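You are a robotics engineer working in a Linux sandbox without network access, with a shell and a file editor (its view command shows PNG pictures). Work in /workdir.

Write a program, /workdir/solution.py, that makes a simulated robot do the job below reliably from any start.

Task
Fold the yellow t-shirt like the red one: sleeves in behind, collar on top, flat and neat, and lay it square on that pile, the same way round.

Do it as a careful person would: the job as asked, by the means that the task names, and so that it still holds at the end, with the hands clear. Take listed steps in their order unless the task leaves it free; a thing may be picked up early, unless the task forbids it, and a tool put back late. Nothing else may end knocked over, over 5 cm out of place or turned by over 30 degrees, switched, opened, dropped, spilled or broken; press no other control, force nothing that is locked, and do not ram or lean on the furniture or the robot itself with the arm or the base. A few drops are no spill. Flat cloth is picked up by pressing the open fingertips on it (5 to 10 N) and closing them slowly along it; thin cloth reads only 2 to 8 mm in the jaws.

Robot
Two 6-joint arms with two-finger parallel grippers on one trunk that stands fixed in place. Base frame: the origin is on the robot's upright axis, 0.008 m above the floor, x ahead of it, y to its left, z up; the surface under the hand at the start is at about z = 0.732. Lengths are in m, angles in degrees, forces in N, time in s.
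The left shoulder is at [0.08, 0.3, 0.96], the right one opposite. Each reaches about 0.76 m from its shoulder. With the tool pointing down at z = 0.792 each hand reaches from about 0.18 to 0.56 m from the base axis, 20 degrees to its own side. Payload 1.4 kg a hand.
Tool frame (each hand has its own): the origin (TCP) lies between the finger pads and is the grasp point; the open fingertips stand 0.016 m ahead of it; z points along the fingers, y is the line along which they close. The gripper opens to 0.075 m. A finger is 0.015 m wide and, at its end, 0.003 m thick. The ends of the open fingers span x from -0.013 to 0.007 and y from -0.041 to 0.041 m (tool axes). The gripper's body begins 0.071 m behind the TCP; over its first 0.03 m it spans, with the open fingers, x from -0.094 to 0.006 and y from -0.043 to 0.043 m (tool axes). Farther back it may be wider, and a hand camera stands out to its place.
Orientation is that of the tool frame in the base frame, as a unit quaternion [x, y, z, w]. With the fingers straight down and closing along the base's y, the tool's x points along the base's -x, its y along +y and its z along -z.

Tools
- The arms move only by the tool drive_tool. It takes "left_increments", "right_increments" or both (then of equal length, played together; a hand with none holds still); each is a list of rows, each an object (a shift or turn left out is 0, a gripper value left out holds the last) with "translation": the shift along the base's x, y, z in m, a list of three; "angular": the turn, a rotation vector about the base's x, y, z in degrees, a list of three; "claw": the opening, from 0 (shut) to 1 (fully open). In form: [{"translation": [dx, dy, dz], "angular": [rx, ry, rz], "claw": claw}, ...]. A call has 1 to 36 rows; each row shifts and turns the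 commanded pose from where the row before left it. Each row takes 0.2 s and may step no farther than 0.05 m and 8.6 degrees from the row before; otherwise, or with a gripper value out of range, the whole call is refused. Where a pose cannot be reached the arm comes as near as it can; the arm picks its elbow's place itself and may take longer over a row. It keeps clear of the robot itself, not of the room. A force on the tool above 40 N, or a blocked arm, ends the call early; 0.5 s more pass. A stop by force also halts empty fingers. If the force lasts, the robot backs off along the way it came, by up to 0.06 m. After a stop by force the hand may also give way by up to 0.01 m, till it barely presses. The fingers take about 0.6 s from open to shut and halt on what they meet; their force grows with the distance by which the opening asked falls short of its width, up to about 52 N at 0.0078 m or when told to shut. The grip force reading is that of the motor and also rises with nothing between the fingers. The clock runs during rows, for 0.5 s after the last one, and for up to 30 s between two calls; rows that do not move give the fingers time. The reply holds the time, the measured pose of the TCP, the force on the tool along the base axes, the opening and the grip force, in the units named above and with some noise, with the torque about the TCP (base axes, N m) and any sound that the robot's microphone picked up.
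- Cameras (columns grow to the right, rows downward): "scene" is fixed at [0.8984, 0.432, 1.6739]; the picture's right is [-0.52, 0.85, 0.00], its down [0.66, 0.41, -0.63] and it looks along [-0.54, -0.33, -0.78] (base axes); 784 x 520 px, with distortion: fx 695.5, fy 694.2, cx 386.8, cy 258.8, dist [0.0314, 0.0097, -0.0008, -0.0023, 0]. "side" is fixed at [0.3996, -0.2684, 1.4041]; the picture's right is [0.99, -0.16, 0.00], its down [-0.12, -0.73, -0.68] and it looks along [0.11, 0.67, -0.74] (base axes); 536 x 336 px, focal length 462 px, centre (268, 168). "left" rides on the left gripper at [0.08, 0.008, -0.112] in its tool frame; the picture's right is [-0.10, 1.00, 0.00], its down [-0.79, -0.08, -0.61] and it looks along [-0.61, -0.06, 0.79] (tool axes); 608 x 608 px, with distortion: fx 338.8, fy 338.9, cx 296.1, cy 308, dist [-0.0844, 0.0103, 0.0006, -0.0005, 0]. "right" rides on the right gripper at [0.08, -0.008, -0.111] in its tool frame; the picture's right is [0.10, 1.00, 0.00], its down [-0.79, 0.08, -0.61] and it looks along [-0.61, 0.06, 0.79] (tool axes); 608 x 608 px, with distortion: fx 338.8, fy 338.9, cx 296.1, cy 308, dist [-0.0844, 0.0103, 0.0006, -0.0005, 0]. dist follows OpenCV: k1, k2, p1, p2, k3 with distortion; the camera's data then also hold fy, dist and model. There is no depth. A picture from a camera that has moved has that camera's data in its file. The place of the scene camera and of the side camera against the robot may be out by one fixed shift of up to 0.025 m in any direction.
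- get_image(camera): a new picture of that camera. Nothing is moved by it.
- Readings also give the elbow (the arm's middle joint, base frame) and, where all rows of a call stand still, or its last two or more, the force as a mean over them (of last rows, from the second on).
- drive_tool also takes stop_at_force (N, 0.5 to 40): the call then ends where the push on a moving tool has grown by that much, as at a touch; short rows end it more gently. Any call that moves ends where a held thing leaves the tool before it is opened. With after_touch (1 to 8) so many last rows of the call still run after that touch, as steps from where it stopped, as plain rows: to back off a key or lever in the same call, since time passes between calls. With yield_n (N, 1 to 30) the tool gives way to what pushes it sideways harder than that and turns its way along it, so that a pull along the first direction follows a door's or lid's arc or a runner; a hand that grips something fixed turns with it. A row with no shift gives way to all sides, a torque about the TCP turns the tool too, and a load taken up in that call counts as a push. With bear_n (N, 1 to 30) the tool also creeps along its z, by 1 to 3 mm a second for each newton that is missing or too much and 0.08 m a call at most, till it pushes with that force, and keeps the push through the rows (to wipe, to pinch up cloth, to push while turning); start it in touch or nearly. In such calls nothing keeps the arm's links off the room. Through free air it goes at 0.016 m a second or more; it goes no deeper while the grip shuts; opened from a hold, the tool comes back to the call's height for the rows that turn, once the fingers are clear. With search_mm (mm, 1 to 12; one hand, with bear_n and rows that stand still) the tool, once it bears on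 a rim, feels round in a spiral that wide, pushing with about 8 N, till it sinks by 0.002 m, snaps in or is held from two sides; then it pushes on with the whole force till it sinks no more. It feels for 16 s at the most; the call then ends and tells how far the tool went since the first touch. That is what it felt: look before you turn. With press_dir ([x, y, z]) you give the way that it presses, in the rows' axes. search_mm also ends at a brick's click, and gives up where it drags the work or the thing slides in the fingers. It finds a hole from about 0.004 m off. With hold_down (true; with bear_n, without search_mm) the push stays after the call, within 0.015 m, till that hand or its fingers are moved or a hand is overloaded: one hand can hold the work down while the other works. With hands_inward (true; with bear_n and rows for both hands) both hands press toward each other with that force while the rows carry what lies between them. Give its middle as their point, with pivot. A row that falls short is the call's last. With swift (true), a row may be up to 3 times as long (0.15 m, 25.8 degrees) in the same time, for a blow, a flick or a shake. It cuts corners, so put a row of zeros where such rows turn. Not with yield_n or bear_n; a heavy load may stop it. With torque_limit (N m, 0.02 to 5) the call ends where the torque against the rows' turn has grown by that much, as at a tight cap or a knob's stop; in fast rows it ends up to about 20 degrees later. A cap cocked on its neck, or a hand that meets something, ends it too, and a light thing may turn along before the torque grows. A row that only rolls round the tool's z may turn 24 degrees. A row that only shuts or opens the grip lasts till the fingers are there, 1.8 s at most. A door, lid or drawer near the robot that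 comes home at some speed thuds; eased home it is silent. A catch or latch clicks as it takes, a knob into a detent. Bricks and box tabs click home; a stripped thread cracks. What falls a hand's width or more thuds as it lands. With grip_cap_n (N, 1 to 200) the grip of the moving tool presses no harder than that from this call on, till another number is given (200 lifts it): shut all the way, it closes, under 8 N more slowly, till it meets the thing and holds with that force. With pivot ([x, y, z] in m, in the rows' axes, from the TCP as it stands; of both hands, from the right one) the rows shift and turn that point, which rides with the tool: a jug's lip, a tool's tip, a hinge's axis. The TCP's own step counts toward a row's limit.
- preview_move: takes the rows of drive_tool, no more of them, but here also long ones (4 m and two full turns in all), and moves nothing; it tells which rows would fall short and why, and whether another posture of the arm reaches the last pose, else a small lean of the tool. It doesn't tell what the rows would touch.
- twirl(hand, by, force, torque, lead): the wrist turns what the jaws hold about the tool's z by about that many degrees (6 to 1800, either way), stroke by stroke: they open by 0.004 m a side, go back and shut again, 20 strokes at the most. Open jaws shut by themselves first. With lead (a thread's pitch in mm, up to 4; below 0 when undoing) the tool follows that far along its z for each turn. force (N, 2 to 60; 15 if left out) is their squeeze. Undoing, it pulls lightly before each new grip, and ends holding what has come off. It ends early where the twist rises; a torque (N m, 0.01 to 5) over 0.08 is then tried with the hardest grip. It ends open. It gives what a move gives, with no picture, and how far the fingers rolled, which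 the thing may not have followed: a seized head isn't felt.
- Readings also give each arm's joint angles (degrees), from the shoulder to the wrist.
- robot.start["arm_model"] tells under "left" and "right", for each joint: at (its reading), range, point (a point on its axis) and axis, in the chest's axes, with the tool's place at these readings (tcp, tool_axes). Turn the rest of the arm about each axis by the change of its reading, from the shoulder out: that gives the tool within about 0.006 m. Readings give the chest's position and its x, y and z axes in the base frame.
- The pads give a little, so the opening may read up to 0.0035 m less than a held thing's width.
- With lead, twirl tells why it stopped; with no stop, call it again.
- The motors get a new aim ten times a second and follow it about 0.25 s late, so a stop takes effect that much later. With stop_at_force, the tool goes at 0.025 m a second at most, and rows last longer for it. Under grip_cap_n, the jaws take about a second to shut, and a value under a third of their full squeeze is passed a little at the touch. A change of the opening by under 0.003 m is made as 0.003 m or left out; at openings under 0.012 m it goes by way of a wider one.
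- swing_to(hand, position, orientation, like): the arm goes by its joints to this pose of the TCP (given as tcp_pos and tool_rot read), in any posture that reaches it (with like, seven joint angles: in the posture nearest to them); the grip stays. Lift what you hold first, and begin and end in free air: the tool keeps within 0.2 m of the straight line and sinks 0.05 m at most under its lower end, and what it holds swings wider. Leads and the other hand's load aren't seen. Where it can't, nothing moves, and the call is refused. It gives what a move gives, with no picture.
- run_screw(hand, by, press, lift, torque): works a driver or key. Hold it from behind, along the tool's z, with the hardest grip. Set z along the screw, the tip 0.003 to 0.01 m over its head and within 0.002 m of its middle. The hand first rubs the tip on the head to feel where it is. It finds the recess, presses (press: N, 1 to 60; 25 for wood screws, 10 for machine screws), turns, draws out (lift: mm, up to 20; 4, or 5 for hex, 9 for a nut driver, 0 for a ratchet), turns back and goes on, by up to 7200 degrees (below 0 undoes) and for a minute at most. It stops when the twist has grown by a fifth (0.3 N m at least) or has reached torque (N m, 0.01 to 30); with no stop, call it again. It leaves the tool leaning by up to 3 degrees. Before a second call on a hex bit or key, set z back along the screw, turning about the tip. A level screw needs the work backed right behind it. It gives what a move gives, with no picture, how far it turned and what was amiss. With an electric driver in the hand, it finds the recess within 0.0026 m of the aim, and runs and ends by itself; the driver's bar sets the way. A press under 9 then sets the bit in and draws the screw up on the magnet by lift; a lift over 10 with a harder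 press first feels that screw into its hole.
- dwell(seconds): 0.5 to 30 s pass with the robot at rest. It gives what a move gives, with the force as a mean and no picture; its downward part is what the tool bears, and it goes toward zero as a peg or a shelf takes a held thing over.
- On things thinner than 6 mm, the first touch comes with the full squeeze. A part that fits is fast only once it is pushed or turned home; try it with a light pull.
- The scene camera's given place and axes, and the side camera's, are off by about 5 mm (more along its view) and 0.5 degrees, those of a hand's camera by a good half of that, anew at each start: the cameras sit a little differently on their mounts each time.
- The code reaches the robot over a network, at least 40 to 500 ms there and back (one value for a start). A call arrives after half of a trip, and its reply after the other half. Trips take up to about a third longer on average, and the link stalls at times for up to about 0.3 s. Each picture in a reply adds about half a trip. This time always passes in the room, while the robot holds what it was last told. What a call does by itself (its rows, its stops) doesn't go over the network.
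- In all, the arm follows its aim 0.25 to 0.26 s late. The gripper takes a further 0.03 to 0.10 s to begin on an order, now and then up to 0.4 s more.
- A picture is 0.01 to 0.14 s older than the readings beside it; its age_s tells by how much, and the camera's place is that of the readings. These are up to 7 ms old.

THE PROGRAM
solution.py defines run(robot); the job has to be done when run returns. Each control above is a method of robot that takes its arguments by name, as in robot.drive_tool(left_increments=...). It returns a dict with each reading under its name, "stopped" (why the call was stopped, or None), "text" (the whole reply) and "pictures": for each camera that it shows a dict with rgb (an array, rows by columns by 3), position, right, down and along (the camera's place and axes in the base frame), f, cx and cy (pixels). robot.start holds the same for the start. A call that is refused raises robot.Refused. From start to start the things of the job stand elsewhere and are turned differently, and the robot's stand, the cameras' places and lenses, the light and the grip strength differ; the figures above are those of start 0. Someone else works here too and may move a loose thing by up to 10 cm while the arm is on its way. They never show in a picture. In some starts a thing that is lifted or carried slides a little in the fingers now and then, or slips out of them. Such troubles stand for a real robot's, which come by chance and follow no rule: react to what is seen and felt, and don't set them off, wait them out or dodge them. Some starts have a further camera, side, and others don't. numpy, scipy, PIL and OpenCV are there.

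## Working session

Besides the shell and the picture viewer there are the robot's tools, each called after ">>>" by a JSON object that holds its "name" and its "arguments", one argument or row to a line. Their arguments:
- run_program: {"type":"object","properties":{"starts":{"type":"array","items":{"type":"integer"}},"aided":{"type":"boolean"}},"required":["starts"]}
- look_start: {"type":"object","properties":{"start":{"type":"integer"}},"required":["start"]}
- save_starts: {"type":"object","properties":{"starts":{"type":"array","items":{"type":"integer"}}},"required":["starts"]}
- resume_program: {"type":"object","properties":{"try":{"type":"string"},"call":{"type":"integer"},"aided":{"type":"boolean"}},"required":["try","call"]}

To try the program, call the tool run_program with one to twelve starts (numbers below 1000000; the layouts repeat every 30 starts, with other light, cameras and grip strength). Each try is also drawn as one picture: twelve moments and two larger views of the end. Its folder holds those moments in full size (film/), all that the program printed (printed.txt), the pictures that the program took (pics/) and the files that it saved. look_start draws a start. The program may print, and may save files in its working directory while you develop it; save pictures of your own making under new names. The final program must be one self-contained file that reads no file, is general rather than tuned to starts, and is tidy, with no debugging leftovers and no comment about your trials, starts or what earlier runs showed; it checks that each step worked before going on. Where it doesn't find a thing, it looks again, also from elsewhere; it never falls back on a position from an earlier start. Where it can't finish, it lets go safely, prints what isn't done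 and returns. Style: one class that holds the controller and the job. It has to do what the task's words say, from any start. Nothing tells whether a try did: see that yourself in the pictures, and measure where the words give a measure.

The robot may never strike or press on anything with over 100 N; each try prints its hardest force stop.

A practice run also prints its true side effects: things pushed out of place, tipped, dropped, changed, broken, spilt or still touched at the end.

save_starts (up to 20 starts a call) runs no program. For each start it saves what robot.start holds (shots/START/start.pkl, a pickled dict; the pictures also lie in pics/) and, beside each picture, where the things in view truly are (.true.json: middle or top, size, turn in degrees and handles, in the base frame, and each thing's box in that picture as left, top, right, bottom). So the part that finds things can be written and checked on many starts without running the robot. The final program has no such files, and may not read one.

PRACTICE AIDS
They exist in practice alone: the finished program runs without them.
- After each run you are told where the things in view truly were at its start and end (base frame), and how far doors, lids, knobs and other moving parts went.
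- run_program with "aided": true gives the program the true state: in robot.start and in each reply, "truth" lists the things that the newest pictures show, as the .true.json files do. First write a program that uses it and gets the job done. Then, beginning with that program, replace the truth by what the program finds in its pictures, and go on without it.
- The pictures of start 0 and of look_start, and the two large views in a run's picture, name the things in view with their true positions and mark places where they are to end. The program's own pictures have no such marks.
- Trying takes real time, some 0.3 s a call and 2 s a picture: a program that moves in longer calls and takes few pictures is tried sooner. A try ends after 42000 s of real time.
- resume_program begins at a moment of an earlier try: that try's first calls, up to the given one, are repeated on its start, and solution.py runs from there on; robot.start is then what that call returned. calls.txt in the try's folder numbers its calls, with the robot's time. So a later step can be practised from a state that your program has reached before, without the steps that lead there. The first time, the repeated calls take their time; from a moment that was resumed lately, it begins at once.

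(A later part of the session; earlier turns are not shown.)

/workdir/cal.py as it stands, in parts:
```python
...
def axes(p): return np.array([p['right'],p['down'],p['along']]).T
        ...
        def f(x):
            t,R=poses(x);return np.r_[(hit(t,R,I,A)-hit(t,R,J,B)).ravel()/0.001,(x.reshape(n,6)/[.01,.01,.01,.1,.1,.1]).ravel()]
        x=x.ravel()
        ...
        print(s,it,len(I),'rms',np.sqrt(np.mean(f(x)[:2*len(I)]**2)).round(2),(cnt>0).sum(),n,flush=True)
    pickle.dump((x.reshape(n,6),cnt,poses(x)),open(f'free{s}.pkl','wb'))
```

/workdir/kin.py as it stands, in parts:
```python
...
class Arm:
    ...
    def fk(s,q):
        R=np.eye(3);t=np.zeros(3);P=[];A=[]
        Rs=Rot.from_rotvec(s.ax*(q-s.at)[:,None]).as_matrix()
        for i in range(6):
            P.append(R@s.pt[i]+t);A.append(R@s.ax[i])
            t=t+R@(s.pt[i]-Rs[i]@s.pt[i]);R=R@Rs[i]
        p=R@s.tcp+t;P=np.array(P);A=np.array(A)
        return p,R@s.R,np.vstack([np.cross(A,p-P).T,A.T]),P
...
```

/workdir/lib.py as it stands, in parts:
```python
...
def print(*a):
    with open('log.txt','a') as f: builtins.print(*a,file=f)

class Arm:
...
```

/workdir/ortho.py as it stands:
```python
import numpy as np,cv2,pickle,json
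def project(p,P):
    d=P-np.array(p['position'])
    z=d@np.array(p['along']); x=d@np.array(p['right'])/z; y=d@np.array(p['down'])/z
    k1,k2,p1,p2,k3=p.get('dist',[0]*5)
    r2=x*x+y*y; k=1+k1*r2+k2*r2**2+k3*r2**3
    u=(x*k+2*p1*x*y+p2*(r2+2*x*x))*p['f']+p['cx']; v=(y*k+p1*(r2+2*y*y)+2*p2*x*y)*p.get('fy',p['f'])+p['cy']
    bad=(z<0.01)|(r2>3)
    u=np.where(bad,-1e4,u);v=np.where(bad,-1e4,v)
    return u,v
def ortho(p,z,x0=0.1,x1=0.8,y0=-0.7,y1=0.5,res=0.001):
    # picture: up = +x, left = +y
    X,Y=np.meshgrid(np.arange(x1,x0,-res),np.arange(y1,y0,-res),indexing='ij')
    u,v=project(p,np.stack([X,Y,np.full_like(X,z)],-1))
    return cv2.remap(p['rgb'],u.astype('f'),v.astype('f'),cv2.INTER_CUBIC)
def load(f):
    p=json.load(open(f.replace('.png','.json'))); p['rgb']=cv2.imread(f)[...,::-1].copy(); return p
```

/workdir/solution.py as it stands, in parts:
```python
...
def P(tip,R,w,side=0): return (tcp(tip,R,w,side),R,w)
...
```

```bash
cd /workdir && python3 - <<'E'
s=open('cal.py').read()
s=s.replace("(hit(t,R,I,A)-hit(t,R,J,B)).ravel()/0.001","((hit(t,R,I,A)-hit(t,R,J,B))/(t[I,2]+t[J,2]-2*z)[:,None]).ravel()/0.0012").replace("d<2.0*h","d<2.5*h")
s=s.replace("(x.reshape(n,6),cnt,poses(x))","(x.reshape(n,6),cnt,poses(x),(I,J,A,B))")
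open('cal.py','w').write(s)
E
(OMP_NUM_THREADS=1 python3 cal.py 10 14 1 & OMP_NUM_THREADS=1 python3 cal.py 44 9; wait) | grep ' 2 '
cat > cal2.py <<'E'
from cal import *
np.set_printoptions(suppress=True,linewidth=220)
for s in (14,44,10,9,1):
    d=pickle.load(open(f'runs/007_start{s}/data.pkl','rb'));D=[e for e in d['D'] if e['kind']!='touch2'];z=d['zt']
    xf,cnt,(tf,Rf),(I,J,A,B)=pickle.load(open(f'free{s}.pkl','rb'))
    pics=[e['pic'] for e in D]+[d['sc'][0]];n=len(pics)
    t0=np.array([p['position'] for p in pics]);R0=np.array([Rot.from_matrix(axes(p)).as_matrix() for p in pics])
    arms={h:Arm(d['start']['arm_model'][h],np.array(d['start']['chest position'])) for h in('left','right')}
    # linear map params -> twist at camera
    NP=2*21+6
    M=np.zeros((n,6,NP));MT=np.zeros((n,6,NP))
    for i,e in enumerate(D):
        a=arms[e['h']];q=np.radians(e['r'][e['h']+'_joint angles'])[a.k];p,R,Jt,Pj=a.fk(q);Ax=Jt[3:].T
        Jc=np.vstack([np.cross(Ax,t0[i]-Pj).T,Ax.T]);o=0 if e['h']=='left' else 21
        ms=[(Pj[2],1.0,2),(Pj[3],0.6,3),(Pj[4],0.4,4),(Pj[5],0.4,5),((p+Pj[5])/2,0.6,6)]
        tau=np.array([sum(m*np.cross(c-Pj[j],[0,0,-9.8])@Ax[j] for c,m,k in ms if k>j) for j in range(6)])
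        for MM,JJ in((M,Jc),(MT,Jt)):
            MM[i,:,o:o+6]=JJ;MM[i,:,o+6:o+9]=JJ[:,1:4]*tau[1:4];MM[i,:,o+15:o+21]=JJ*(q-np.radians([20,25,100,40,90,10]))
        M[i,:3,o+9:o+12]=R0[i];M[i,3:,o+12:o+15]=R0[i]
    M[-1,:,-6:]=np.eye(6)
    use=np.array([e['kind']!='touch' for e in D]+[True]);k=use[I]&use[J];I,J,A,B=I[k],J[k],A[k],B[k]
    for name,sg in(('off',[.03]*6+[1e-6]*3+[.003]*3+[.005]*3+[1e-6]*6),('off+sag',[.03]*6+[.01]*3+[.003]*3+[.005]*3+[1e-6]*6),('all',[.03]*6+[.01]*3+[.003]*3+[.005]*3+[.02]*6)):
        sg=np.array(sg*2+[.02]*3+[.01]*3+[.03])
        def hit(t,R,I,A,z):
            w=np.einsum('nij,nj->ni',R[I],A);return (t[I]+w*((z-t[I,2])/w[:,2])[:,None])[:,:2]
        def poses(x):
            w=M@x[:-1];return t0+w[:,:3],Rot.from_rotvec(w[:,3:]).as_matrix()@R0
        def f(x):
            t,R=poses(x);zz=z+x[-1]
            return np.r_[((hit(t,R,I,A,zz)-hit(t,R,J,B,zz))/(t[I,2]+t[J,2]-2*zz)[:,None]).ravel()/0.002,10*x/sg]
        x=np.zeros(len(sg))
        for _ in range(8):
            r=f(x);Jm=np.array([(f(x+1e-7*e)-r)/1e-7 for e in np.eye(len(x))]).T;w=1/np.sqrt(1+r**2);w[-len(x):]=1
            x=x-np.linalg.solve(Jm.T@(Jm*w[:,None]),Jm.T@(w*r))
        t,R=poses(x)
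        print(s,name,'rms mm %.2f'%(1000*np.sqrt(np.mean((hit(t,R,I,A,z+x[-1])-hit(t,R,J,B,z+x[-1]))**2))),'dz %.1f'%(x[-1]*1000),'scene',(x[-7:-4]*1000).round(0))
        if name!='off':
          for o in(0,21):print('   ',np.degrees(x[o:o+6]).round(1),np.degrees(x[o+6:o+9]).round(2),(x[o+9:o+12]*1000).round(1),np.degrees(x[o+12:o+15]).round(1),x[o+15:o+21].round(3) if name=='all' else '')
    e=(MT@x[:-1]);print('    tip dz at touch',[round(e[i,2]*1000,1) for i,q in enumerate(D) if q['kind']=='touch'])
E
python3 cal2.py | sed 's/np.float64//g'
```

```text
44 2 6920 rms 1.14 48 53
10 2 9031 rms 0.93 49 53
9 2 7915 rms 0.94 49 53
14 2 6891 rms 1.11 47 53
1 2 8741 rms 1.06 51 53
14 off rms mm 2.24 dz 1.8 scene [ 7. 16.  0.]
14 off+sag rms mm 1.82 dz 3.9 scene [ 3. 15. -1.]
    [-2.  -0.6  0.4  0.4 -1.8 -0.3] [ 0.05  0.12 -0.05] [-1.3 -0.1  2.6] [-0.   0.2  0.2] 
    [ 0.7 -1.1  0.3 -2.7 -1.2 -1.6] [ 0.05  0.16 -0.15] [1.3 2.  0.8] [ 0.1 -0.2 -0.2] 
14 all rms mm 1.65 dz 2.8 scene [-1. 13. -6.]
    [-1.7 -0.4  1.2  0.  -1.7 -0.2] [0.02 0.05 0.02] [-1.2 -0.7  3.8] [-0.1  0.2  0.2] [-0.006 -0.005 -0.009 -0.005 -0.004 -0.001]
    [ 0.8 -1.5  1.1 -2.5 -1.2 -1.5] [ 0.1   0.02 -0.14] [0.8 1.1 2.6] [ 0.  -0.1 -0.2] [-0.003 -0.013 -0.01  -0.008 -0.007 -0.   ]
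    tip dz at touch [(-0.6), (-2.1), (-1.7), (-2.1), (0.5), (4.7), (1.6), (2.2)]
44 off rms mm 2.40 dz 0.5 scene [-18.   1. -11.]
44 off+sag rms mm 1.96 dz 2.5 scene [-23.  -0. -11.]
    [-1.9 -0.9  0.4  0.4 -1.7 -0.1] [0.05 0.14 0.01] [ 0.3  0.6 -2.6] [0.1 0.2 0.1] 
    [ 0.9 -1.6  0.5 -2.5 -1.1 -2.1] [0.08 0.14 0.07] [  0.9   1.3 -11.6] [-0.  -0.1 -0.1] 
44 all rms mm 1.72 dz -0.8 scene [-27.  -1. -18.]
    [-1.7 -0.1  1.4 -0.4 -1.7  0. ] [-0.05  0.13  0.27] [ 0.5 -0.9 -0.2] [-0.   0.1  0.1] [-0.007  0.007 -0.008 -0.002 -0.011 -0.002]
    [ 1.  -1.3  1.  -2.4 -1.1 -1.9] [0.04 0.06 0.13] [ 0.8 -1.  -8.7] [-0.2 -0.  -0.1] [-0.003 -0.006 -0.012 -0.011 -0.011  0.   ]
    tip dz at touch [(-1.5), (-2.8), (-2.4), (-2.9), (0.9), (4.5), (2.0), (2.7)]
10 off rms mm 2.40 dz -2.2 scene [ -0. -11. -11.]
10 off+sag rms mm 2.09 dz -0.2 scene [ -3. -10. -11.]
    [ 0.  -0.5  0.6 -1.7  0.8 -0.2] [ 0.04  0.15 -0.02] [-2.8  5.7 -3.9] [-0.5  0.1  0.2] 
    [-0.4  0.  -0.2 -1.1 -1.1  1.1] [ 0.02  0.16 -0.1 ] [ 1.   1.8 -3.4] [-0.3 -0.1 -0. ] 
10 all rms mm 1.96 dz -3.3 scene [ -4. -12. -14.]
    [ 0.3 -1.4  1.2 -1.6  0.8 -0.2] [0.14 0.02 0.14] [-2.6  3.5 -2. ] [-0.5  0.1  0.2] [ 0.001 -0.012 -0.001 -0.001 -0.007  0.   ]
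    [-0.4 -1.1  1.2 -1.3 -1.1  1.2] [0.09 0.03 0.18] [ 0.4 -0.7 -1.1] [-0.4 -0.   0. ] [ 0.003 -0.007 -0.003 -0.001 -0.008 -0.001]
    tip dz at touch [(-2.2), (0.8), (-1.1), (-1.8), (-1.2), (0.6), (-0.9), (-1.1)]
9 off rms mm 1.93 dz 4.5 scene [-13.  11.  -3.]
9 off+sag rms mm 1.72 dz 4.9 scene [-16.  11.  -5.]
    [-0.9 -0.8  0.3  1.4 -1.8  0.5] [0.04 0.09 0.02] [-1.3  5.6 -3.7] [0.1 0.4 0.3] 
    [ 0.3 -0.1 -0.5  1.2  0.  -3.8] [0.03 0.11 0.22] [-0.7  2.8 -0.7] [ 0.2  0.1 -0. ] 
9 all rms mm 1.58 dz -0.8 scene [-17.  12. -11.]
    [-0.9 -1.2  1.1  1.  -1.8  0.5] [0.06 0.04 0.46] [-1.   2.3 -0.3] [0.1 0.3 0.3] [-0.     0.002  0.002  0.004 -0.011 -0.001]
    [ 0.5 -0.2 -0.3  1.   0.  -3.8] [0.07 0.05 0.51] [-0.6 -0.3  2.2] [ 0.1  0.1 -0. ] [-0.001 -0.004  0.001  0.003 -0.012  0.001]
    tip dz at touch [(1.1), (-2.2), (-0.4), (-0.8), (-0.3), (-1.9), (-0.7), (-1.2)]
1 off rms mm 2.07 dz 2.3 scene [-5. -2. -7.]
1 off+sag rms mm 1.83 dz 3.3 scene [-7. -4. -7.]
    [-0.8  0.2  0.   2.4  1.1 -2. ] [0.   0.06 0.19] [-1.7  2.7 -0.3] [ 0.2 -0.1  0. ] 
    [ 1.3 -1.1  0.5 -1.8 -0.5  0.3] [ 0.06  0.09 -0.03] [ 0.   5.6 -2. ] [-0.1 -0.2 -0.1] 
1 all rms mm 1.68 dz -1.0 scene [ -6.  -5. -10.]
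    [-0.7  0.2 -0.2  2.4  1.1 -2. ] [0.01 0.08 0.51] [-1.5  0.1  2.4] [ 0.2 -0.1  0. ] [-0.001  0.006  0.006  0.005 -0.01  -0.001]
    [ 1.2 -1.8  1.2 -1.8 -0.4  0.3] [ 0.15 -0.04  0.2 ] [-0.4  2.8 -0.2] [-0.1 -0.1 -0.1] [ 0.003 -0.009 -0.     0.    -0.007  0.001]
    tip dz at touch [(0.1), (-5.9), (-1.2), (-2.9), (0.3), (3.3), (1.2), (1.5)]
```

```bash
cd /workdir && cat > cal3.py <<'E'
from cal import *
np.set_printoptions(suppress=True,linewidth=220)
for s in (14,44,10,9,1):
    d=pickle.load(open(f'runs/007_start{s}/data.pkl','rb'))
    for h in('left','right'):
        a=Arm(d['start']['arm_model'][h],np.array(d['start']['chest position']));E=[];T=[];K=[];Q=[]
        for e in d['D']:
            if e['h']!=h:continue
            r=e['r'];q=np.radians(r[h+'_joint angles'])[a.k];J=a.fk(q)[2]
            tw=np.r_[e['cmd'][0]-r[h+'_tcp_pos'],(Rot.from_quat(e['cmd'][1])*Rot.from_quat(r[h+'_tool_rot']).inv()).as_rotvec()]
            if np.abs(tw).max()<1e-6: break
            E.append(np.linalg.solve(J,tw));T.append(-J.T@np.r_[r[h+'_force'],r[h+'_wrist_torque']]);K.append(e['kind']);Q.append(q)
        E=np.array(E);T=np.array(T);dQ=np.diff(np.array(Q),axis=0,prepend=[Q[0]])
        fit=np.array([np.polyfit(E[:,j],T[:,j],1) for j in range(6)])
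        v=np.array([not k.startswith('touch') for k in K])
        fr=np.array([np.polyfit(np.sign(dQ[v&(abs(dQ[:,j])>.03),j]),E[v&(abs(dQ[:,j])>.03),j],1) for j in range(6)])
        print(s,h[0],len(E),'kp',fit[:,0].round(0),'t0',fit[:,1].round(2),'dead',np.degrees(fr[:,0]).round(2),'bias',np.degrees(fr[:,1]).round(2))
        if s==14 and h=='right':
            for x,y,k in list(zip(E,dQ,K))[:20]:print('   ',k,np.degrees(x).round(2),np.degrees(y).round(0))
def ray(p,u,v):
    x=cv2.undistortPoints(np.array([[[u,v]]],float),np.array([[p['f'],0,p['cx']],[0,p['fy'],p['cy']],[0,0,1]]),p['dist'])[0,0];w=axes(p)@np.r_[x,1];return w/np.linalg.norm(w)
a,b=[pickle.load(open(f'shots/{i}/start.pkl','rb'))['pictures']['scene'] for i in(9,0)]
for u,v in(((133,228),(197,90)),((137,256),(203,115)),((669,243),(643,277)),((663,274),(638,305))):
    Ms=[np.eye(3)-np.outer(w,w) for w in(ray(a,*u),ray(b,*v))];print(np.linalg.solve(sum(Ms),Ms[0]@a['position']+Ms[1]@b['position']).round(3))
E
python3 cal3.py
```

```text
14 l 16 kp [33. 55. 60. 12.  0.  9.] t0 [-0.04 -0.31  0.33 -0.12  0.03  0.  ] dead [0.12 0.36 0.3  0.22 0.19 0.29] bias [ 0.04  0.33 -0.42  0.31  0.13 -0.01]
14 r 30 kp [37. 70. 52.  8. -0.  5.] t0 [ 0.22 -0.3   0.2  -0.36 -0.05  0.03] dead [0.18 0.49 0.34 0.   0.27 0.36] bias [-0.25  0.33 -0.61  0.33 -0.41 -0.29]
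    view [-0.62  1.01 -1.59  0.88 -0.42 -0.64] [0. 0. 0. 0. 0. 0.]
    view [-0.1   0.77 -1.45  0.45  0.07 -0.14] [ 42.  21. -12.  -2.  20.  64.]
    view [-0.63  0.97 -0.72  1.01 -0.76 -1.09] [ -49.  -11.   22.   -4.  -20. -107.]
    view [ 0.05  1.29 -2.02  0.85 -0.49 -0.65] [  3.  14. -13. -11.  -7. -17.]
    view [-0.31  1.01 -1.36  0.67 -0.48 -0.17] [ 25.  18. -14.   9.  11.  74.]
    view [ 0.12 -0.84  0.24 -0.26  0.33  0.28] [  7. -18.  24. -19.   3.  58.]
    view [-0.39 -0.01 -0.34  1.02 -0.75 -0.68] [-35. -16.  19.  -5. -26. -50.]
    view [-0.08  0.84 -1.38  0.49 -0.42 -0.8 ] [ 20.  31. -27. -15.  22. -14.]
    view [-0.28  0.27 -0.82  0.76 -0.25 -0.05] [32. -5.  8.  3. 18.  5.]
    view [-0.64  0.57 -1.24  0.83 -1.02 -0.63] [-68. -16.   6.  28. -16. -12.]
    view [-0.23  0.02 -1.09  0.52 -0.49 -0.13] [ 22. -18. -14.  15.  -4.  -2.]
    hover [ 0.14  0.37 -0.72 -0.04 -0.12  0.37] [  4.  43.  10. -35.   3.  28.]
    touch [-0.09  1.91  0.09 -1.45 -0.17  0.25] [  0.  11.   4. -16.   0.   0.]
    touch2 [-0.07  3.4   0.32 -3.17 -0.17  0.17] [0. 0. 0. 0. 0. 0.]
    hover [ 0.18 -0.24 -0.79  0.49 -0.2   0.3 ] [ -0. -10.  -4.  15.   0.  -0.]
    hover [ 0.02 -0.62  0.32 -0.26 -0.17 -0.12] [  6. -22.  33. -39.  11.   3.]
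    touch [-0.29  2.65  0.07 -2.29 -0.58 -0.21] [  0.  16.   5. -23.   0.   0.]
    touch2 [-0.49  4.94  0.09 -4.66 -1.12 -0.17] [ 0.  0.  0. -0.  1.  0.]
    hover [-0.41 -0.27 -0.35 -0.09 -0.87 -0.16] [ -0. -17.  -5.  23.  -0.  -0.]
    hover [-0.15  0.83 -1.02  0.59 -0.53 -0.57] [ -3.  12. -22.  28. -18. -59.]
44 l 16 kp [ 7. 53. 42.  6. -8.  4.] t0 [ 0.1  -0.3  -0.12 -0.4  -0.04 -0.02] dead [ 0.16  0.45  0.54 -0.15  0.3   0.29] bias [ 0.26  0.36 -0.43  0.13  0.04  0.22]
44 r 30 kp [ 4. 70. 39. 10.  4.  8.] t0 [ 0.06  0.13 -0.15 -0.25 -0.01  0.12] dead [ 0.23  0.41  0.19 -0.05  0.41  0.32] bias [-0.46 -0.02 -0.3  -0.03 -0.21 -0.86]
10 l 17 kp [-15.  63.  59.   4.  -2.   2.] t0 [ 0.14 -0.12  0.31 -0.24 -0.02 -0.02] dead [0.05 0.34 0.47 0.15 0.25 0.34] bias [ 0.18  0.28 -0.61  0.39 -0.03  0.18]
10 r 17 kp [-1. 62. 36.  7.  1.  6.] t0 [-0.03 -0.34 -0.41 -0.3   0.02  0.02] dead [0.09 0.12 0.26 0.25 0.22 0.2 ] bias [ 0.06  0.28  0.04 -0.14 -0.24 -0.14]
9 l 16 kp [26. 61. 48. 11. -3.  8.] t0 [-0.09 -0.3  -0.   -0.29  0.03 -0.04] dead [0.13 0.44 0.39 0.18 0.29 0.25] bias [ 0.17  0.35 -0.47  0.27  0.08  0.12]
9 r 12 kp [-20.  -3.  24. -29.  -7.  -3.] t0 [ 0.05 -0.05  0.12  0.   -0.05  0.01] dead [0.03 0.4  0.4  0.08 0.23 0.08] bias [-0.1   0.8  -1.    0.38 -0.18 -0.14]
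1 l 16 kp [24. 54. 69. 10.  5.  3.] t0 [ 0.   -0.28  0.2  -0.22 -0.02 -0.01] dead [0.08 0.34 0.25 0.06 0.29 0.3 ] bias [ 0.09  0.43 -0.41  0.15  0.08 -0.04]
1 r 17 kp [41. 74. 83. 11. -5.  8.] t0 [-0.1  -0.34  0.03 -0.27 -0.01 -0.04] dead [0.19 0.19 0.1  0.14 0.31 0.24] bias [ 0.15  0.25 -0.3   0.15  0.03  0.26]
[ 0.155 -0.452  0.844]
[ 0.151 -0.459  0.781]
[0.162 0.423 0.859]
[0.156 0.433 0.791]
```

```bash
cd /workdir && mkdir -p src && cat > src/a_head.py <<'E'
"""Folds a t-shirt that lies back up and lays it on a pile of folded ones."""
from types import SimpleNamespace as Record

import cv2
import numpy as np
from scipy.spatial.transform import Rotation

UP = np.array([0.0, 0.0, 1.0])
SIDE = {"left": 1, "right": -1}
OTHER = {"left": "right", "right": "left"}

OPEN = 0.075                                        # widest opening of the jaws
TIP = np.array([-0.003, 0.0, 0.016])                # between the fingertips, tool frame
STIFFNESS = np.array([80.0, 80, 80, 10, 10, 10])    # of the joints, N m / rad
STICTION = np.radians([0.13, 0.38, 0.38, 0.2, 0.25, 0.25])

CELL = 0.002                                        # of the top-down map
MAP_X, MAP_Y = np.meshgrid(np.arange(0.9, 0.08, -CELL), np.arange(0.7, -0.8, -CELL), indexing="ij")


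def heading(degrees):
    return np.array([np.cos(np.radians(degrees)), np.sin(np.radians(degrees)), 0.0])


def bearing(vector):
    return np.degrees(np.arctan2(vector[1], vector[0]))


def wrap(degrees):
    return (degrees + 180) % 360 - 180


def attitude(yaw, pitch=0.0, roll=0.0):
    """Fingers down, hand facing yaw; they lean ahead by pitch and to its left by roll."""
    return Rotation.from_euler("ZXY", [yaw, roll, -pitch], degrees=True).as_matrix() * [-1, 1, -1]


def turn(rotvec):
    return cv2.Rodrigues(np.asarray(rotvec, float))[0]


def turn_between(start, end):
    return Rotation.from_matrix(end @ start.T).as_rotvec()


def pose(tip, axes, width, press=0.0, rows=1):
    """A waypoint: true fingertip place, tool axes, opening, downward push in N, fewest rows."""
    return Record(tip=np.array(tip, float), axes=axes, width=width, press=press, rows=rows)


class ShirtFolder:
    def __init__(self, robot):
        self.robot = robot
        self.reading = robot.start
        self.table = 0.74
        self.arms = {hand: self.build_arm(hand) for hand in SIDE}
        for hand in SIDE:
            self.resync(hand)

    # ------------------------------------------------------------------ kinematics

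    def build_arm(self, hand):
        model = self.robot.start["arm_model"][hand]
        chest = np.array(self.robot.start["chest position"])
        used = [i for i, axis in enumerate(model["axis"]) if np.linalg.norm(axis) > 0.5]
        axis = np.array(model["axis"])[used]
        axes = Rotation.from_matrix(np.array(model["tool_axes"]).T).as_matrix()
        return Record(used=used, at=np.radians(model["at"])[used], range=np.radians(model["range"])[used],
                      point=np.array(model["point"])[used] + chest,
                      axis=axis / np.linalg.norm(axis, axis=1)[:, None],
                      tip=np.array(model["tcp"]) + chest + axes @ TIP, axes=axes,
                      fit=np.zeros(15), way=np.zeros(6), width=OPEN)

    def joints(self, hand):
        return np.radians(self.reading[hand + "_joint angles"])[self.arms[hand].used]

    def forward(self, hand, q):
        """Fingertip, tool axes, Jacobian at the fingertip and the joints' places."""
        arm = self.arms[hand]
        rot, shift, points, axes = np.eye(3), np.zeros(3), np.zeros((6, 3)), np.zeros((6, 3))
        for i in range(6):
            points[i], axes[i] = rot @ arm.point[i] + shift, rot @ arm.axis[i]
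            rot = rot @ turn(arm.axis[i] * (q[i] - arm.at[i]))
            shift = points[i] - rot @ arm.point[i]
        tip = rot @ arm.tip + shift
        return tip, rot @ arm.axes, np.vstack([np.cross(axes, tip - points).T, axes.T]), points

    def inverse(self, hand, tip, axes, q=None):
        """Joint angles for a pose, and whether they reach it."""
        arm = self.arms[hand]
        if q is None:
            swing = np.radians(bearing(tip - arm.point[0])) * arm.axis[0, 2]
            q = np.r_[swing, np.radians([35, 90, 40, 90, 0])]
        weight = np.array([1, 1, 1, 0.2, 0.2, 0.2])
        for _ in range(25):
            at, at_axes, jacobian, _ = self.forward(hand, q)
            error = np.r_[tip - at, turn_between(at_axes, axes)] * weight
            if np.linalg.norm(error) < 2e-4:
                return q, True
            jacobian = jacobian * weight[:, None]
            step = np.linalg.solve(jacobian.T @ jacobian + 1e-4 * np.eye(6), jacobian.T @ error)
            q = np.clip(q + step * min(1, 0.5 / np.abs(step).max()), *arm.range.T)
        return q, False

    def error_terms(self, hand, q):
        """Maps an arm's fit (six zero errors, three sags under gravity) to joint errors."""
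        tip, _, jacobian, points = self.forward(hand, q)
        masses = np.array([1.0, 0.6, 0.4, 0.4, 0.6])
        centres = np.vstack([points[2:], (tip + points[5]) / 2])
        terms = np.eye(6, 9)
        for j in (1, 2, 3):
            lever = masses[j - 1:] @ (centres[j - 1:] - points[j])
            terms[j, 5 + j] = np.cross(lever, -9.8 * UP) @ jacobian[3:, j]
        return terms

    def joint_error(self, hand, q):
        return self.error_terms(hand, q) @ self.arms[hand].fit[:9]

    def true_pose(self, hand):
        q = self.joints(hand)
        twist = self.forward(hand, q)[2] @ self.joint_error(hand, q)
        axes = Rotation.from_quat(self.reading[hand + "_tool_rot"]).as_matrix()
        tip = self.reading[hand + "_tcp_pos"] + axes @ TIP
        return pose(tip + twist[:3], turn(twist[3:]) @ axes, self.arms[hand].width)

    def comfortable(self, hand, tip, axes, folded=140):
        """Whether a pose is reached well inside the joints' ranges and clear of the trunk."""
        q, reached = self.inverse(hand, tip, axes)
        if not reached:
            return False
        q = q - self.joint_error(hand, q)
        low, high = self.arms[hand].range.T
        if np.any(q < low + np.radians([5, 5, 22, 5, 12, 4])) or np.any(q > high - np.radians([5, 5, 5, 4, 12, 4])):
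            return False
        points = self.forward(hand, q)[3]
        parts = [(points[3], 0.06), (points[5], 0.055), (tip + axes @ [0.085, 0, -0.135], 0.04),
                 (tip + axes @ [-0.045, 0.04, -0.105], 0.05), (tip + axes @ [-0.045, -0.04, -0.105], 0.05)]
        shelf = self.arms[hand].point[0] + [0.095, 0, -0.065]
        clear = all(np.linalg.norm(np.maximum(part - shelf, 0)[::2]) > radius for part, radius in parts)
        return clear and q[2] < np.radians(folded)

    # ---------------------------------------------------------------------- motion

    def resync(self, hand):
        """Takes the measured pose as the commanded one, as the robot does after a stop."""
        arm = self.arms[hand]
        arm.command = (np.array(self.reading[hand + "_tcp_pos"]),
                       Rotation.from_quat(self.reading[hand + "_tool_rot"]).as_matrix())
        arm.goal = self.true_pose(hand)
        arm.q = self.joints(hand) + self.joint_error(hand, self.joints(hand))
        arm.way = np.zeros(6)

    def row_to(self, hand, goal):
        """One row toward a true pose, allowing for joint errors, friction and the push asked."""
        arm = self.arms[hand]
        q, _ = self.inverse(hand, goal.tip, goal.axes, arm.q)
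        arm.way = np.clip(arm.way + (q - arm.q) / np.radians(0.4), -1, 1)
        tip, axes, jacobian, _ = self.forward(hand, q)
        aim = q - self.joint_error(hand, q) + STICTION * arm.way - goal.press * jacobian[2] / STIFFNESS
        aim_tip, aim_axes = self.forward(hand, aim)[:2]
        axes = aim_axes @ axes.T @ goal.axes
        tcp = goal.tip + aim_tip - tip - axes @ TIP
        shift, spin = tcp - arm.command[0], turn_between(arm.command[1], axes)
        shift *= min(1, 0.0495 / (np.linalg.norm(shift) + 1e-9))
        spin *= min(1, np.radians(8.5) / (np.linalg.norm(spin) + 1e-9))
        row = {"translation": shift.tolist(), "angular": np.degrees(spin).tolist()}
        if goal.width != arm.width:
            row["claw"] = float(np.clip(goal.width / OPEN, 0, 1))
        arm.command = (arm.command[0] + shift, turn(spin) @ arm.command[1])
        arm.q, arm.goal, arm.width = q, goal, goal.width
        return row

    def move(self, paths, step=0.035):
        """Plays lists of waypoints, one for each hand named; False if it ended early."""
        rows = {hand: [] for hand in paths}
        for ends in zip(*paths.values()):
            starts = [self.arms[hand].goal for hand in paths]
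            spins = [turn_between(a.axes, b.axes) for a, b in zip(starts, ends)]
            count = int(np.ceil(max(max(np.linalg.norm(b.tip - a.tip) / step, np.degrees(np.linalg.norm(s)) / 7.5,
                                        b.rows) for a, b, s in zip(starts, ends, spins))))
            for hand, a, b, spin in zip(paths, starts, ends, spins):
                for t in np.linspace(0, 1, count + 1)[1:]:
                    rows[hand].append(self.row_to(hand, pose(
                        a.tip + t * (b.tip - a.tip), turn(t * spin) @ a.axes,
                        a.width + t * (b.width - a.width), a.press + t * (b.press - a.press))))
        for first in range(0, max(map(len, rows.values())), 36):
            self.reading = self.robot.drive_tool(
                **{hand + "_increments": part[first:first + 36] for hand, part in rows.items()})
            if self.reading["stopped"] or "out of reach" in self.reading["text"]:
                for hand in paths:
                    self.resync(hand)
                return False
        return True

    def touch_table(self, hand, spot):
        """Feels for the bare table at a spot and gives its height."""
        arm = self.arms[hand]
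        axes = attitude(bearing(spot - arm.point[0]))
        self.move({hand: [pose([*spot[:2], self.table + z], axes, 0) for z in (0.1, 0.025)]})
        self.reading = self.robot.drive_tool(
            **{hand + "_increments": [{"translation": [0, 0, -0.003]}] * 22}, stop_at_force=7)
        self.resync(hand)
        height = arm.goal.tip[2] if self.reading["stopped"] else None
        self.move({hand: [pose([*spot[:2], self.table + 0.12], axes, 0)]})
        return height

    # --------------------------------------------------------------------- cameras

    def picture(self, hand):
        """A picture of a hand's camera, with what is needed to correct its pose."""
        shot = self.robot.get_image(camera=hand)["pictures"][hand]
        place = np.array(shot["position"], float)
        axes = Rotation.from_matrix(np.array([shot["right"], shot["down"], shot["along"]]).T).as_matrix()
        q = self.joints(hand)
        _, _, jacobian, points = self.forward(hand, q)
        terms = np.zeros((6, 15))
        terms[:, :9] = np.vstack([np.cross(jacobian[3:].T, place - points).T, jacobian[3:]]) @ self.error_terms(hand, q)
        terms[:3, 9:12] = terms[3:, 12:] = axes
        return Record(hand=hand, shot=shot, rgb=np.asarray(shot["rgb"]), place=place, axes=axes, terms=terms)

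    def camera_pose(self, view):
        twist = view.terms @ self.arms[view.hand].fit
        return view.place + twist[:3], turn(twist[3:]) @ view.axes

    def project(self, view, points):
        place, axes = self.camera_pose(view)
        local = ((points - place) @ axes).astype(np.float32)
        depth = np.maximum(local[..., 2], 1e-3)
        x, y = np.clip(local[..., 0] / depth, -1.6, 1.6), np.clip(local[..., 1] / depth, -1.6, 1.6)
        shot = view.shot
        k1, k2, p1, p2, k3 = map(float, shot.get("dist", np.zeros(5)))
        r2 = x * x + y * y
        gain = 1 + r2 * (k1 + r2 * (k2 + r2 * k3))
        return ((x * gain + 2 * p1 * x * y + p2 * (r2 + 2 * x * x)) * shot["f"] + shot["cx"],
                (y * gain + p1 * (r2 + 2 * y * y) + 2 * p2 * x * y) * shot.get("fy", shot["f"]) + shot["cy"])

    def from_above(self, view, image, height):
        """An image of a view laid onto the map, as if all that it shows lay at that height."""
        columns, rows = self.project(view, np.stack([MAP_X, MAP_Y, np.full_like(MAP_X, height)], -1))
        return cv2.remap(image, columns.astype(np.float32), rows.astype(np.float32), cv2.INTER_LINEAR)

    @staticmethod
    def colours(view):
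        """Masks of the yellow shirt, the red shirt and the table top."""
        hue, saturation, value = cv2.split(cv2.cvtColor(cv2.GaussianBlur(view.rgb, (0, 0), 0.8), cv2.COLOR_RGB2HSV))
        return Record(yellow=(hue >= 15) & (hue <= 38) & (saturation > 70) & (value > 60),
                      red=((hue <= 8) | (hue >= 168)) & (saturation > 95) & (value > 55),
                      table=(hue >= 90) & (hue <= 120) & (saturation > 50) & (value > 70))

    # ----------------------------------------------------------------- calibration

    def table_grain(self, view):
        """The table's mottle in a view, from above, and where it is seen."""
        bare = cv2.erode(self.colours(view).table.astype(np.float32), np.ones((7, 7)))
        grey = np.log(cv2.GaussianBlur(view.rgb.astype(np.float32).sum(2), (0, 0), 0.8) + 10)
        grey, bare = cv2.split(self.from_above(view, cv2.merge([grey, bare]), self.table))
        near = np.hypot(MAP_X - view.place[0], MAP_Y - view.place[1]) < 2.3 * (view.place[2] - self.table)
        bare = cv2.erode(((bare > 0.99) & near).astype(np.float32), np.ones((5, 5)))
        fine, coarse = (cv2.GaussianBlur(grey * bare, (0, 0), s) / (cv2.GaussianBlur(bare, (0, 0), s) + 1e-6)
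                        for s in (1, 4))
        return np.clip(fine - coarse, -0.03, 0.03) * bare, cv2.blur(bare, (37, 37))

    @staticmethod
    def match_grain(first, second, search):
        """Rows of (row, column) in one map and (row, column) of the same mottle in the other."""
        half, found = 18, []
        padded = cv2.copyMakeBorder(second[0], *[search] * 4, cv2.BORDER_CONSTANT)
        shared = ((first[1] > 0.8) & (second[1] > 0.6))[half:-half:half, half:-half:half]
        for i, j in np.argwhere(shared) * half:
            size = 2 * half + 1
            score = cv2.matchTemplate(padded[i:i + size + 2 * search, j:j + size + 2 * search],
                                      first[0][i:i + size, j:j + size], cv2.TM_CCORR_NORMED)
            a, b = np.unravel_index(score.argmax(), score.shape)
            if score[a, b] > 0.55 and 0 < min(a, b) and max(a, b) < 2 * search:
                da, db = ((s[2] - s[0]) / (4 * s[1] - 2 * s[0] - 2 * s[2] + 1e-9)
                          for s in (score[a - 1:a + 2, b], score[a, b - 1:b + 2]))
                found.append((i + half, j + half, i + half + a + da - search, j + half + b + db - search))
        found = np.array(found).reshape(-1, 4)
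        if len(found) < 7:
            return found[:0]
        warp, agree = cv2.findHomography(found[:, :2], found[:, 2:], cv2.RANSAC, 1.0)
        if warp is None or agree.sum() < 7:
            return found[:0]
        found = found[agree[:, 0] > 0]
        return found[np.linspace(0, len(found) - 1, min(len(found), 24)).astype(int)]

    def match_views(self, views, search):
        """Pairs of sight lines, in their cameras' axes, that meet on the table."""
        grains = [self.table_grain(view) for view in views]
        indices, rays = [np.zeros((0, 2), int)], [np.zeros((0, 2, 3))]
        for i in range(len(views)):
            for j in range(i):
                found = self.match_grain(grains[i], grains[j], search)
                pair = []
                for k, cells in ((i, found[:, :2]), (j, found[:, 2:])):
                    place, axes = self.camera_pose(views[k])
                    pair.append((self.places(cells) - place) @ axes)
                indices.append(np.tile([i, j], (len(found), 1)))
                rays.append(np.stack(pair, 1))
        return np.vstack(indices), np.vstack(rays)

    def places(self, cells):
        """Places on the table of map cells given as rows of (row, column)."""
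        return np.c_[[MAP_X[0, 0], MAP_Y[0, 0]] - cells * CELL, np.full(len(cells), self.table)]

    def adjust(self, views, matches, touches=()):
        """Fits both arms' errors and the table's height to matched sight lines and touches."""
        indices, rays = matches
        spread = np.array(([0.025, 0.015, 0.015] + [0.035] * 3 + [0.002] * 3 + [0.003] * 3 + [0.005] * 3) * 2 + [0.03])
        prior = np.r_[np.zeros(30), self.table]

        def misfit(values):
            self.arms["left"].fit, self.arms["right"].fit, self.table = values[:15], values[15:30], values[30]
            places, axes = (np.array(part)[indices] for part in zip(*map(self.camera_pose, views)))
            sight = np.einsum("nkij,nkj->nki", axes, rays)
            height = places[..., 2:] - self.table
            hits = places[..., :2] - sight[..., :2] * height / sight[..., 2:]
            felt = [(z + terms @ self.arms[hand].fit[:9] - self.table) / 0.0003 for hand, z, terms in touches]
            return np.r_[((hits[:, 0] - hits[:, 1]) / height.sum(1)).ravel() / 0.002,
                         felt, 5 * (values - prior) / spread]

        values = np.r_[self.arms["left"].fit, self.arms["right"].fit, self.table]
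        for _ in range(7):
            rest = misfit(values)
            slope = np.array([(misfit(values + 1e-6 * unit) - rest) / 1e-6 for unit in np.eye(31)]).T
            weight = np.where(np.arange(len(rest)) < 2 * len(rays), 1 / np.sqrt(1 + rest ** 2), 1)
            values = values - np.linalg.solve(slope.T @ (slope * weight[:, None]), slope.T @ (weight * rest))
        return np.median(np.abs(misfit(values)[:2 * len(rays)])) if len(rays) else np.inf

    def lookout(self, hand):
        return pose([0.28, 0.21 * SIDE[hand], 1.06], attitude(-25 * SIDE[hand], 18), OPEN)

    def calibrate(self):
        """Finds how far the arms' readings are off, from the table's mottle in several views."""
        views = []
        for x, y, z, yaw, pitch, roll in ((0.30, 0.36, 0.95, 10, 0, 0), (0.30, 0.30, 0.99, -65, 5, 0),
                                          (0.44, 0.26, 0.98, -85, 10, 12), (0.36, 0.17, 0.93, -20, 0, 10),
                                          (0.30, 0.17, 0.98, 35, 10, -15), (0.42, 0.28, 0.92, 0, 15, -20)):
            self.move({hand: [pose([x, s * y, z], attitude(s * yaw, pitch, s * roll), OPEN)]
                       for hand, s in SIDE.items()})
            self.rest()
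            views += [self.picture(hand) for hand in SIDE]
        self.move({hand: [self.lookout(hand)] for hand in SIDE})
        self.rest()
        views += [self.picture(hand) for hand in SIDE]
        for search in (28, 6):
            matches = self.match_views(views, search)
            quality = self.adjust(views, matches)
            self.note("cal", len(matches[0]), quality, self.table)
        bare = np.max([self.table_grain(view)[1] for view in views], 0) > 0.95
        touches = []
        for hand, arm in self.arms.items():
            spots = self.places(np.argwhere(bare))
            away = np.linalg.norm((spots - arm.point[0])[:, :2], axis=1)
            cost = np.abs(away - 0.38) + 0.1 * np.abs(spots[:, 1] - 0.25 * SIDE[hand]) + (spots[:, 0] < 0.29)
            if self.touch_table(hand, spots[cost.argmin()]) is not None:
                touches.append(self.felt)
            self.move({hand: [self.lookout(hand)]})
        quality = self.adjust(views, matches, touches)
        self.note("cal", quality, self.table, [t[1] for t in touches])

    def rest(self, seconds=0.5):
        self.reading = self.robot.dwell(seconds=seconds)
E
python3 - <<'E'
s=open('/workdir/src/a_head.py').read()
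s=s.replace('''        height = arm.goal.tip[2] if self.reading["stopped"] else None
''','''        q = self.joints(hand)
        terms = self.forward(hand, q)[2][2] @ self.error_terms(hand, q)
        felt = [(hand, arm.goal.tip[2] - terms @ arm.fit[:9], terms)] if self.reading["stopped"] else []
''').replace("        return height\n","        return felt\n").replace('''            if self.touch_table(hand, spots[cost.argmin()]) is not None:
                touches.append(self.felt)
''','''            touches += self.touch_table(hand, spots[cost.argmin()])
''').replace('''"""Feels for the bare table at a spot and gives its height."""''','''"""Feels for the bare table at a spot; lists the touch, if there was one, for adjust."""''')
open('/workdir/src/a_head.py','w').write(s)
E
cat > src/dev.py <<'E'


import os, re, time, pickle, builtins
class Dev(ShirtFolder):
    def __init__(s,robot):
        s.t0=time.time(); s.truth={}; s.n=int(re.findall(r'start(\d+)',os.getcwd())[0]); s.k=0
        s.upd(robot.start); np.set_printoptions(suppress=True,precision=4,linewidth=200)
        super().__init__(robot)
    def upd(s,r):
        for t in r.get('truth') or []: s.truth[t['name']]=t
    def note(s,*a):
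        with open('log.txt','a') as f: builtins.print(*a,file=f)
    def move(s,paths,*a,**k):
        ok=super().move(paths,*a,**k); r=s.reading
        import sys
        s.note('%s t=%.1f real=%.0f'%(sys._getframe(1).f_code.co_name,r['t'],time.time()-s.t0),'' if ok else 'FAIL '+str(r['stopped'])+str([v for k,v in r.items() if 'out of reach' in k]))
        for h in paths:
            p=s.true_pose(h);g=paths[h][-1]
            s.note('   ',h[0],(p.tip-s.table*UP).round(4),'err',((p.tip-g.tip)*1000).round(1),np.degrees(turn_between(g.axes,p.axes)).round(1),'F',r[h+'_force'],'w',r[h+'_grip_width'],r[h+'_finger_force'],'q',np.degrees(s.joints(h)).round().astype(int))
        return ok
    def picture(s,h):
        real=s.robot
        class Tap:
            def get_image(_,**k):
                r=real.get_image(**k); s.upd(r); return r
        s.robot=Tap()
        try: return super().picture(h)
        finally: s.robot=real
    def snap(s,tag,*cams,top=0.005):
        s.k+=1
        for c in cams:
            if c.startswith('top'):
                v=s.picture(c[3:]); X,Y=np.meshgrid(np.arange(0.8,0.1,-.001),np.arange(0.5,-0.7,-.001),indexing='ij')
                a,b=s.project(v,np.stack([X,Y,X*0+s.table+top],-1)); im=cv2.remap(v.rgb,a.astype('f'),b.astype('f'),cv2.INTER_CUBIC)
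            elif c in SIDE: im=s.picture(c).rgb
            else:
                try: r=s.robot.get_image(camera=c)
                except s.robot.Refused: continue
                s.upd(r); im=r['pictures'][c]['rgb']
            cv2.imwrite(f'{tag}_{c}.jpg',im[...,::-1])
        y=s.truth.get('yellow t-shirt')
        if y: s.note('SNAP',tag,y['own_corners'],y['neck'],'top %.3f'%(y['top_z']-s.table),y['lies_open'])
    def true_shirt(s):
        y=s.truth['yellow t-shirt']; c=np.array(y['own_corners']); o=(c[0]+c[1])/2; ang=bearing(np.array(y['neck'])-o); o[2]=s.table
        return (lambda u,v,z=0:o+u*heading(ang)+v*heading(ang+90)+z*UP),ang
    def corner(s,i):
        c=np.array(s.truth['yellow t-shirt']['own_corners'][i]); c[2]=s.table; return c
E
cat > exp.py <<'E'
def run(robot):
    c=Dev(robot); c.calibrate(); S,ang=c.true_shirt()
    c.note('true table',c.truth['folded white t-shirt']['centre'][2]-0.0105)
    for h in SIDE:
        c.note(h,np.degrees(c.arms[h].fit[:9]).round(2),(c.arms[h].fit[9:12]*1000).round(1))
        v=c.picture(h); m=c.from_above(v,c.colours(v).yellow.astype('f'),c.table+0.003)>0.5
        m=cv2.morphologyEx(m.astype(np.uint8),cv2.MORPH_OPEN,np.ones((2,2)))
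        n,l,st,_=cv2.connectedComponentsWithStats(m); P=c.places(np.argwhere(l==1+st[1:,4].argmax()))
        c.note('ERR',h,[((P[(P@heading(ang+a)).argmax()]-c.corner(i))[:2]*1000).round().tolist() for i,a in enumerate((-135,135,75,-75))])
    c.snap('a','topleft','topright')
E
cat > mk.sh <<'E'
cd /workdir; cat src/a_head.py $(ls src/b_*.py 2>/dev/null) src/dev.py exp.py > solution.py; python3 -c "import solution"; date
E
sh mk.sh
```

```text
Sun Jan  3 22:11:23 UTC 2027
```

>>> {"name": "run_program", "arguments": {
  "starts": [0,6,12,18],
  "aided": true
}}

```text
start 0: the program ran to its end; ended at 51 s after 40 calls; force stops 0; side effects: none; picture: runs/008_start0/film.png
truly, at the start (base frame, m): yellow t-shirt middle [0.478, 0.166, 0.735], its own corners (two of the hem, then the upper outer ends) [[0.268, 0.023, 0.734], [0.278, 0.324, 0.735], [0.587, 0.393, 0.735], [0.571, -0.067, 0.735]], the middle of its top edge [0.658, 0.161, 0.734], 100% lying open; folded red t-shirt middle [0.531, -0.301, 0.763], turned -64.0 degrees; folded white t-shirt middle [0.532, -0.291, 0.742], turned -66.0 degrees
truly, at the end (base frame, m): yellow t-shirt middle [0.478, 0.166, 0.735], its own corners (two of the hem, then the upper outer ends) [[0.268, 0.023, 0.734], [0.278, 0.324, 0.735], [0.587, 0.393, 0.735], [0.571, -0.067, 0.735]], the middle of its top edge [0.658, 0.161, 0.734], 100% lying open; folded red t-shirt middle [0.531, -0.301, 0.763], turned -64.0 degrees; folded white t-shirt middle [0.532, -0.291, 0.742], turned -66.0 degrees

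start 6: the program ran to its end; ended at 58 s after 40 calls; force stops 0; side effects: none; picture: runs/008_start6/film.png
truly, at the start (base frame, m): yellow t-shirt middle [0.469, -0.093, 0.74], its own corners (two of the hem, then the upper outer ends) [[0.236, -0.195, 0.739], [0.303, 0.099, 0.74], [0.619, 0.109, 0.74], [0.517, -0.34, 0.74]], the middle of its top edge [0.645, -0.133, 0.739], 100% lying open; folded red t-shirt middle [0.344, -0.508, 0.768], turned -122.0 degrees; folded white t-shirt middle [0.346, -0.507, 0.747], turned -124.0 degrees
truly, at the end (base frame, m): yellow t-shirt middle [0.469, -0.093, 0.74], its own corners (two of the hem, then the upper outer ends) [[0.236, -0.195, 0.739], [0.303, 0.099, 0.74], [0.619, 0.109, 0.74], [0.517, -0.34, 0.74]], the middle of its top edge [0.645, -0.133, 0.739], 100% lying open; folded red t-shirt middle [0.344, -0.508, 0.768], turned -122.0 degrees; folded white t-shirt middle [0.346, -0.507, 0.747], turned -124.0 degrees

start 12: the program ran to its end; ended at 57 s after 40 calls; force stops 0; side effects: none; picture: runs/008_start12/film.png
truly, at the start (base frame, m): yellow t-shirt middle [0.398, 0.018, 0.735], its own corners (two of the hem, then the upper outer ends) [[0.203, -0.145, 0.735], [0.184, 0.156, 0.736], [0.485, 0.254, 0.736], [0.513, -0.205, 0.736]], the middle of its top edge [0.578, 0.029, 0.735], 100% lying open; folded red t-shirt middle [0.271, -0.335, 0.764], turned -95.0 degrees; folded white t-shirt middle [0.276, -0.33, 0.743], turned -97.0 degrees
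truly, at the end (base frame, m): yellow t-shirt middle [0.398, 0.018, 0.735], its own corners (two of the hem, then the upper outer ends) [[0.203, -0.145, 0.735], [0.184, 0.156, 0.736], [0.485, 0.254, 0.736], [0.513, -0.205, 0.736]], the middle of its top edge [0.578, 0.029, 0.735], 100% lying open; folded red t-shirt middle [0.271, -0.335, 0.764], turned -95.0 degrees; folded white t-shirt middle [0.276, -0.33, 0.743], turned -97.0 degrees

start 18: the program ran to its end; ended at 48 s after 40 calls; force stops 0; side effects: none; picture: runs/008_start18/film.png
truly, at the start (base frame, m): yellow t-shirt middle [0.387, 0.123, 0.745], its own corners (two of the hem, then the upper outer ends) [[0.197, -0.046, 0.745], [0.169, 0.254, 0.745], [0.466, 0.362, 0.746], [0.509, -0.097, 0.746]], the middle of its top edge [0.566, 0.14, 0.744], 100% lying open; folded red t-shirt middle [0.268, -0.369, 0.773], turned -87.0 degrees; folded white t-shirt middle [0.274, -0.364, 0.753], turned -90.0 degrees
truly, at the end (base frame, m): yellow t-shirt middle [0.387, 0.123, 0.745], its own corners (two of the hem, then the upper outer ends) [[0.197, -0.046, 0.745], [0.169, 0.254, 0.745], [0.466, 0.362, 0.746], [0.509, -0.097, 0.746]], the middle of its top edge [0.566, 0.14, 0.744], 100% lying open; folded red t-shirt middle [0.268, -0.369, 0.773], turned -87.0 degrees; folded white t-shirt middle [0.274, -0.364, 0.753], turned -90.0 degrees
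```

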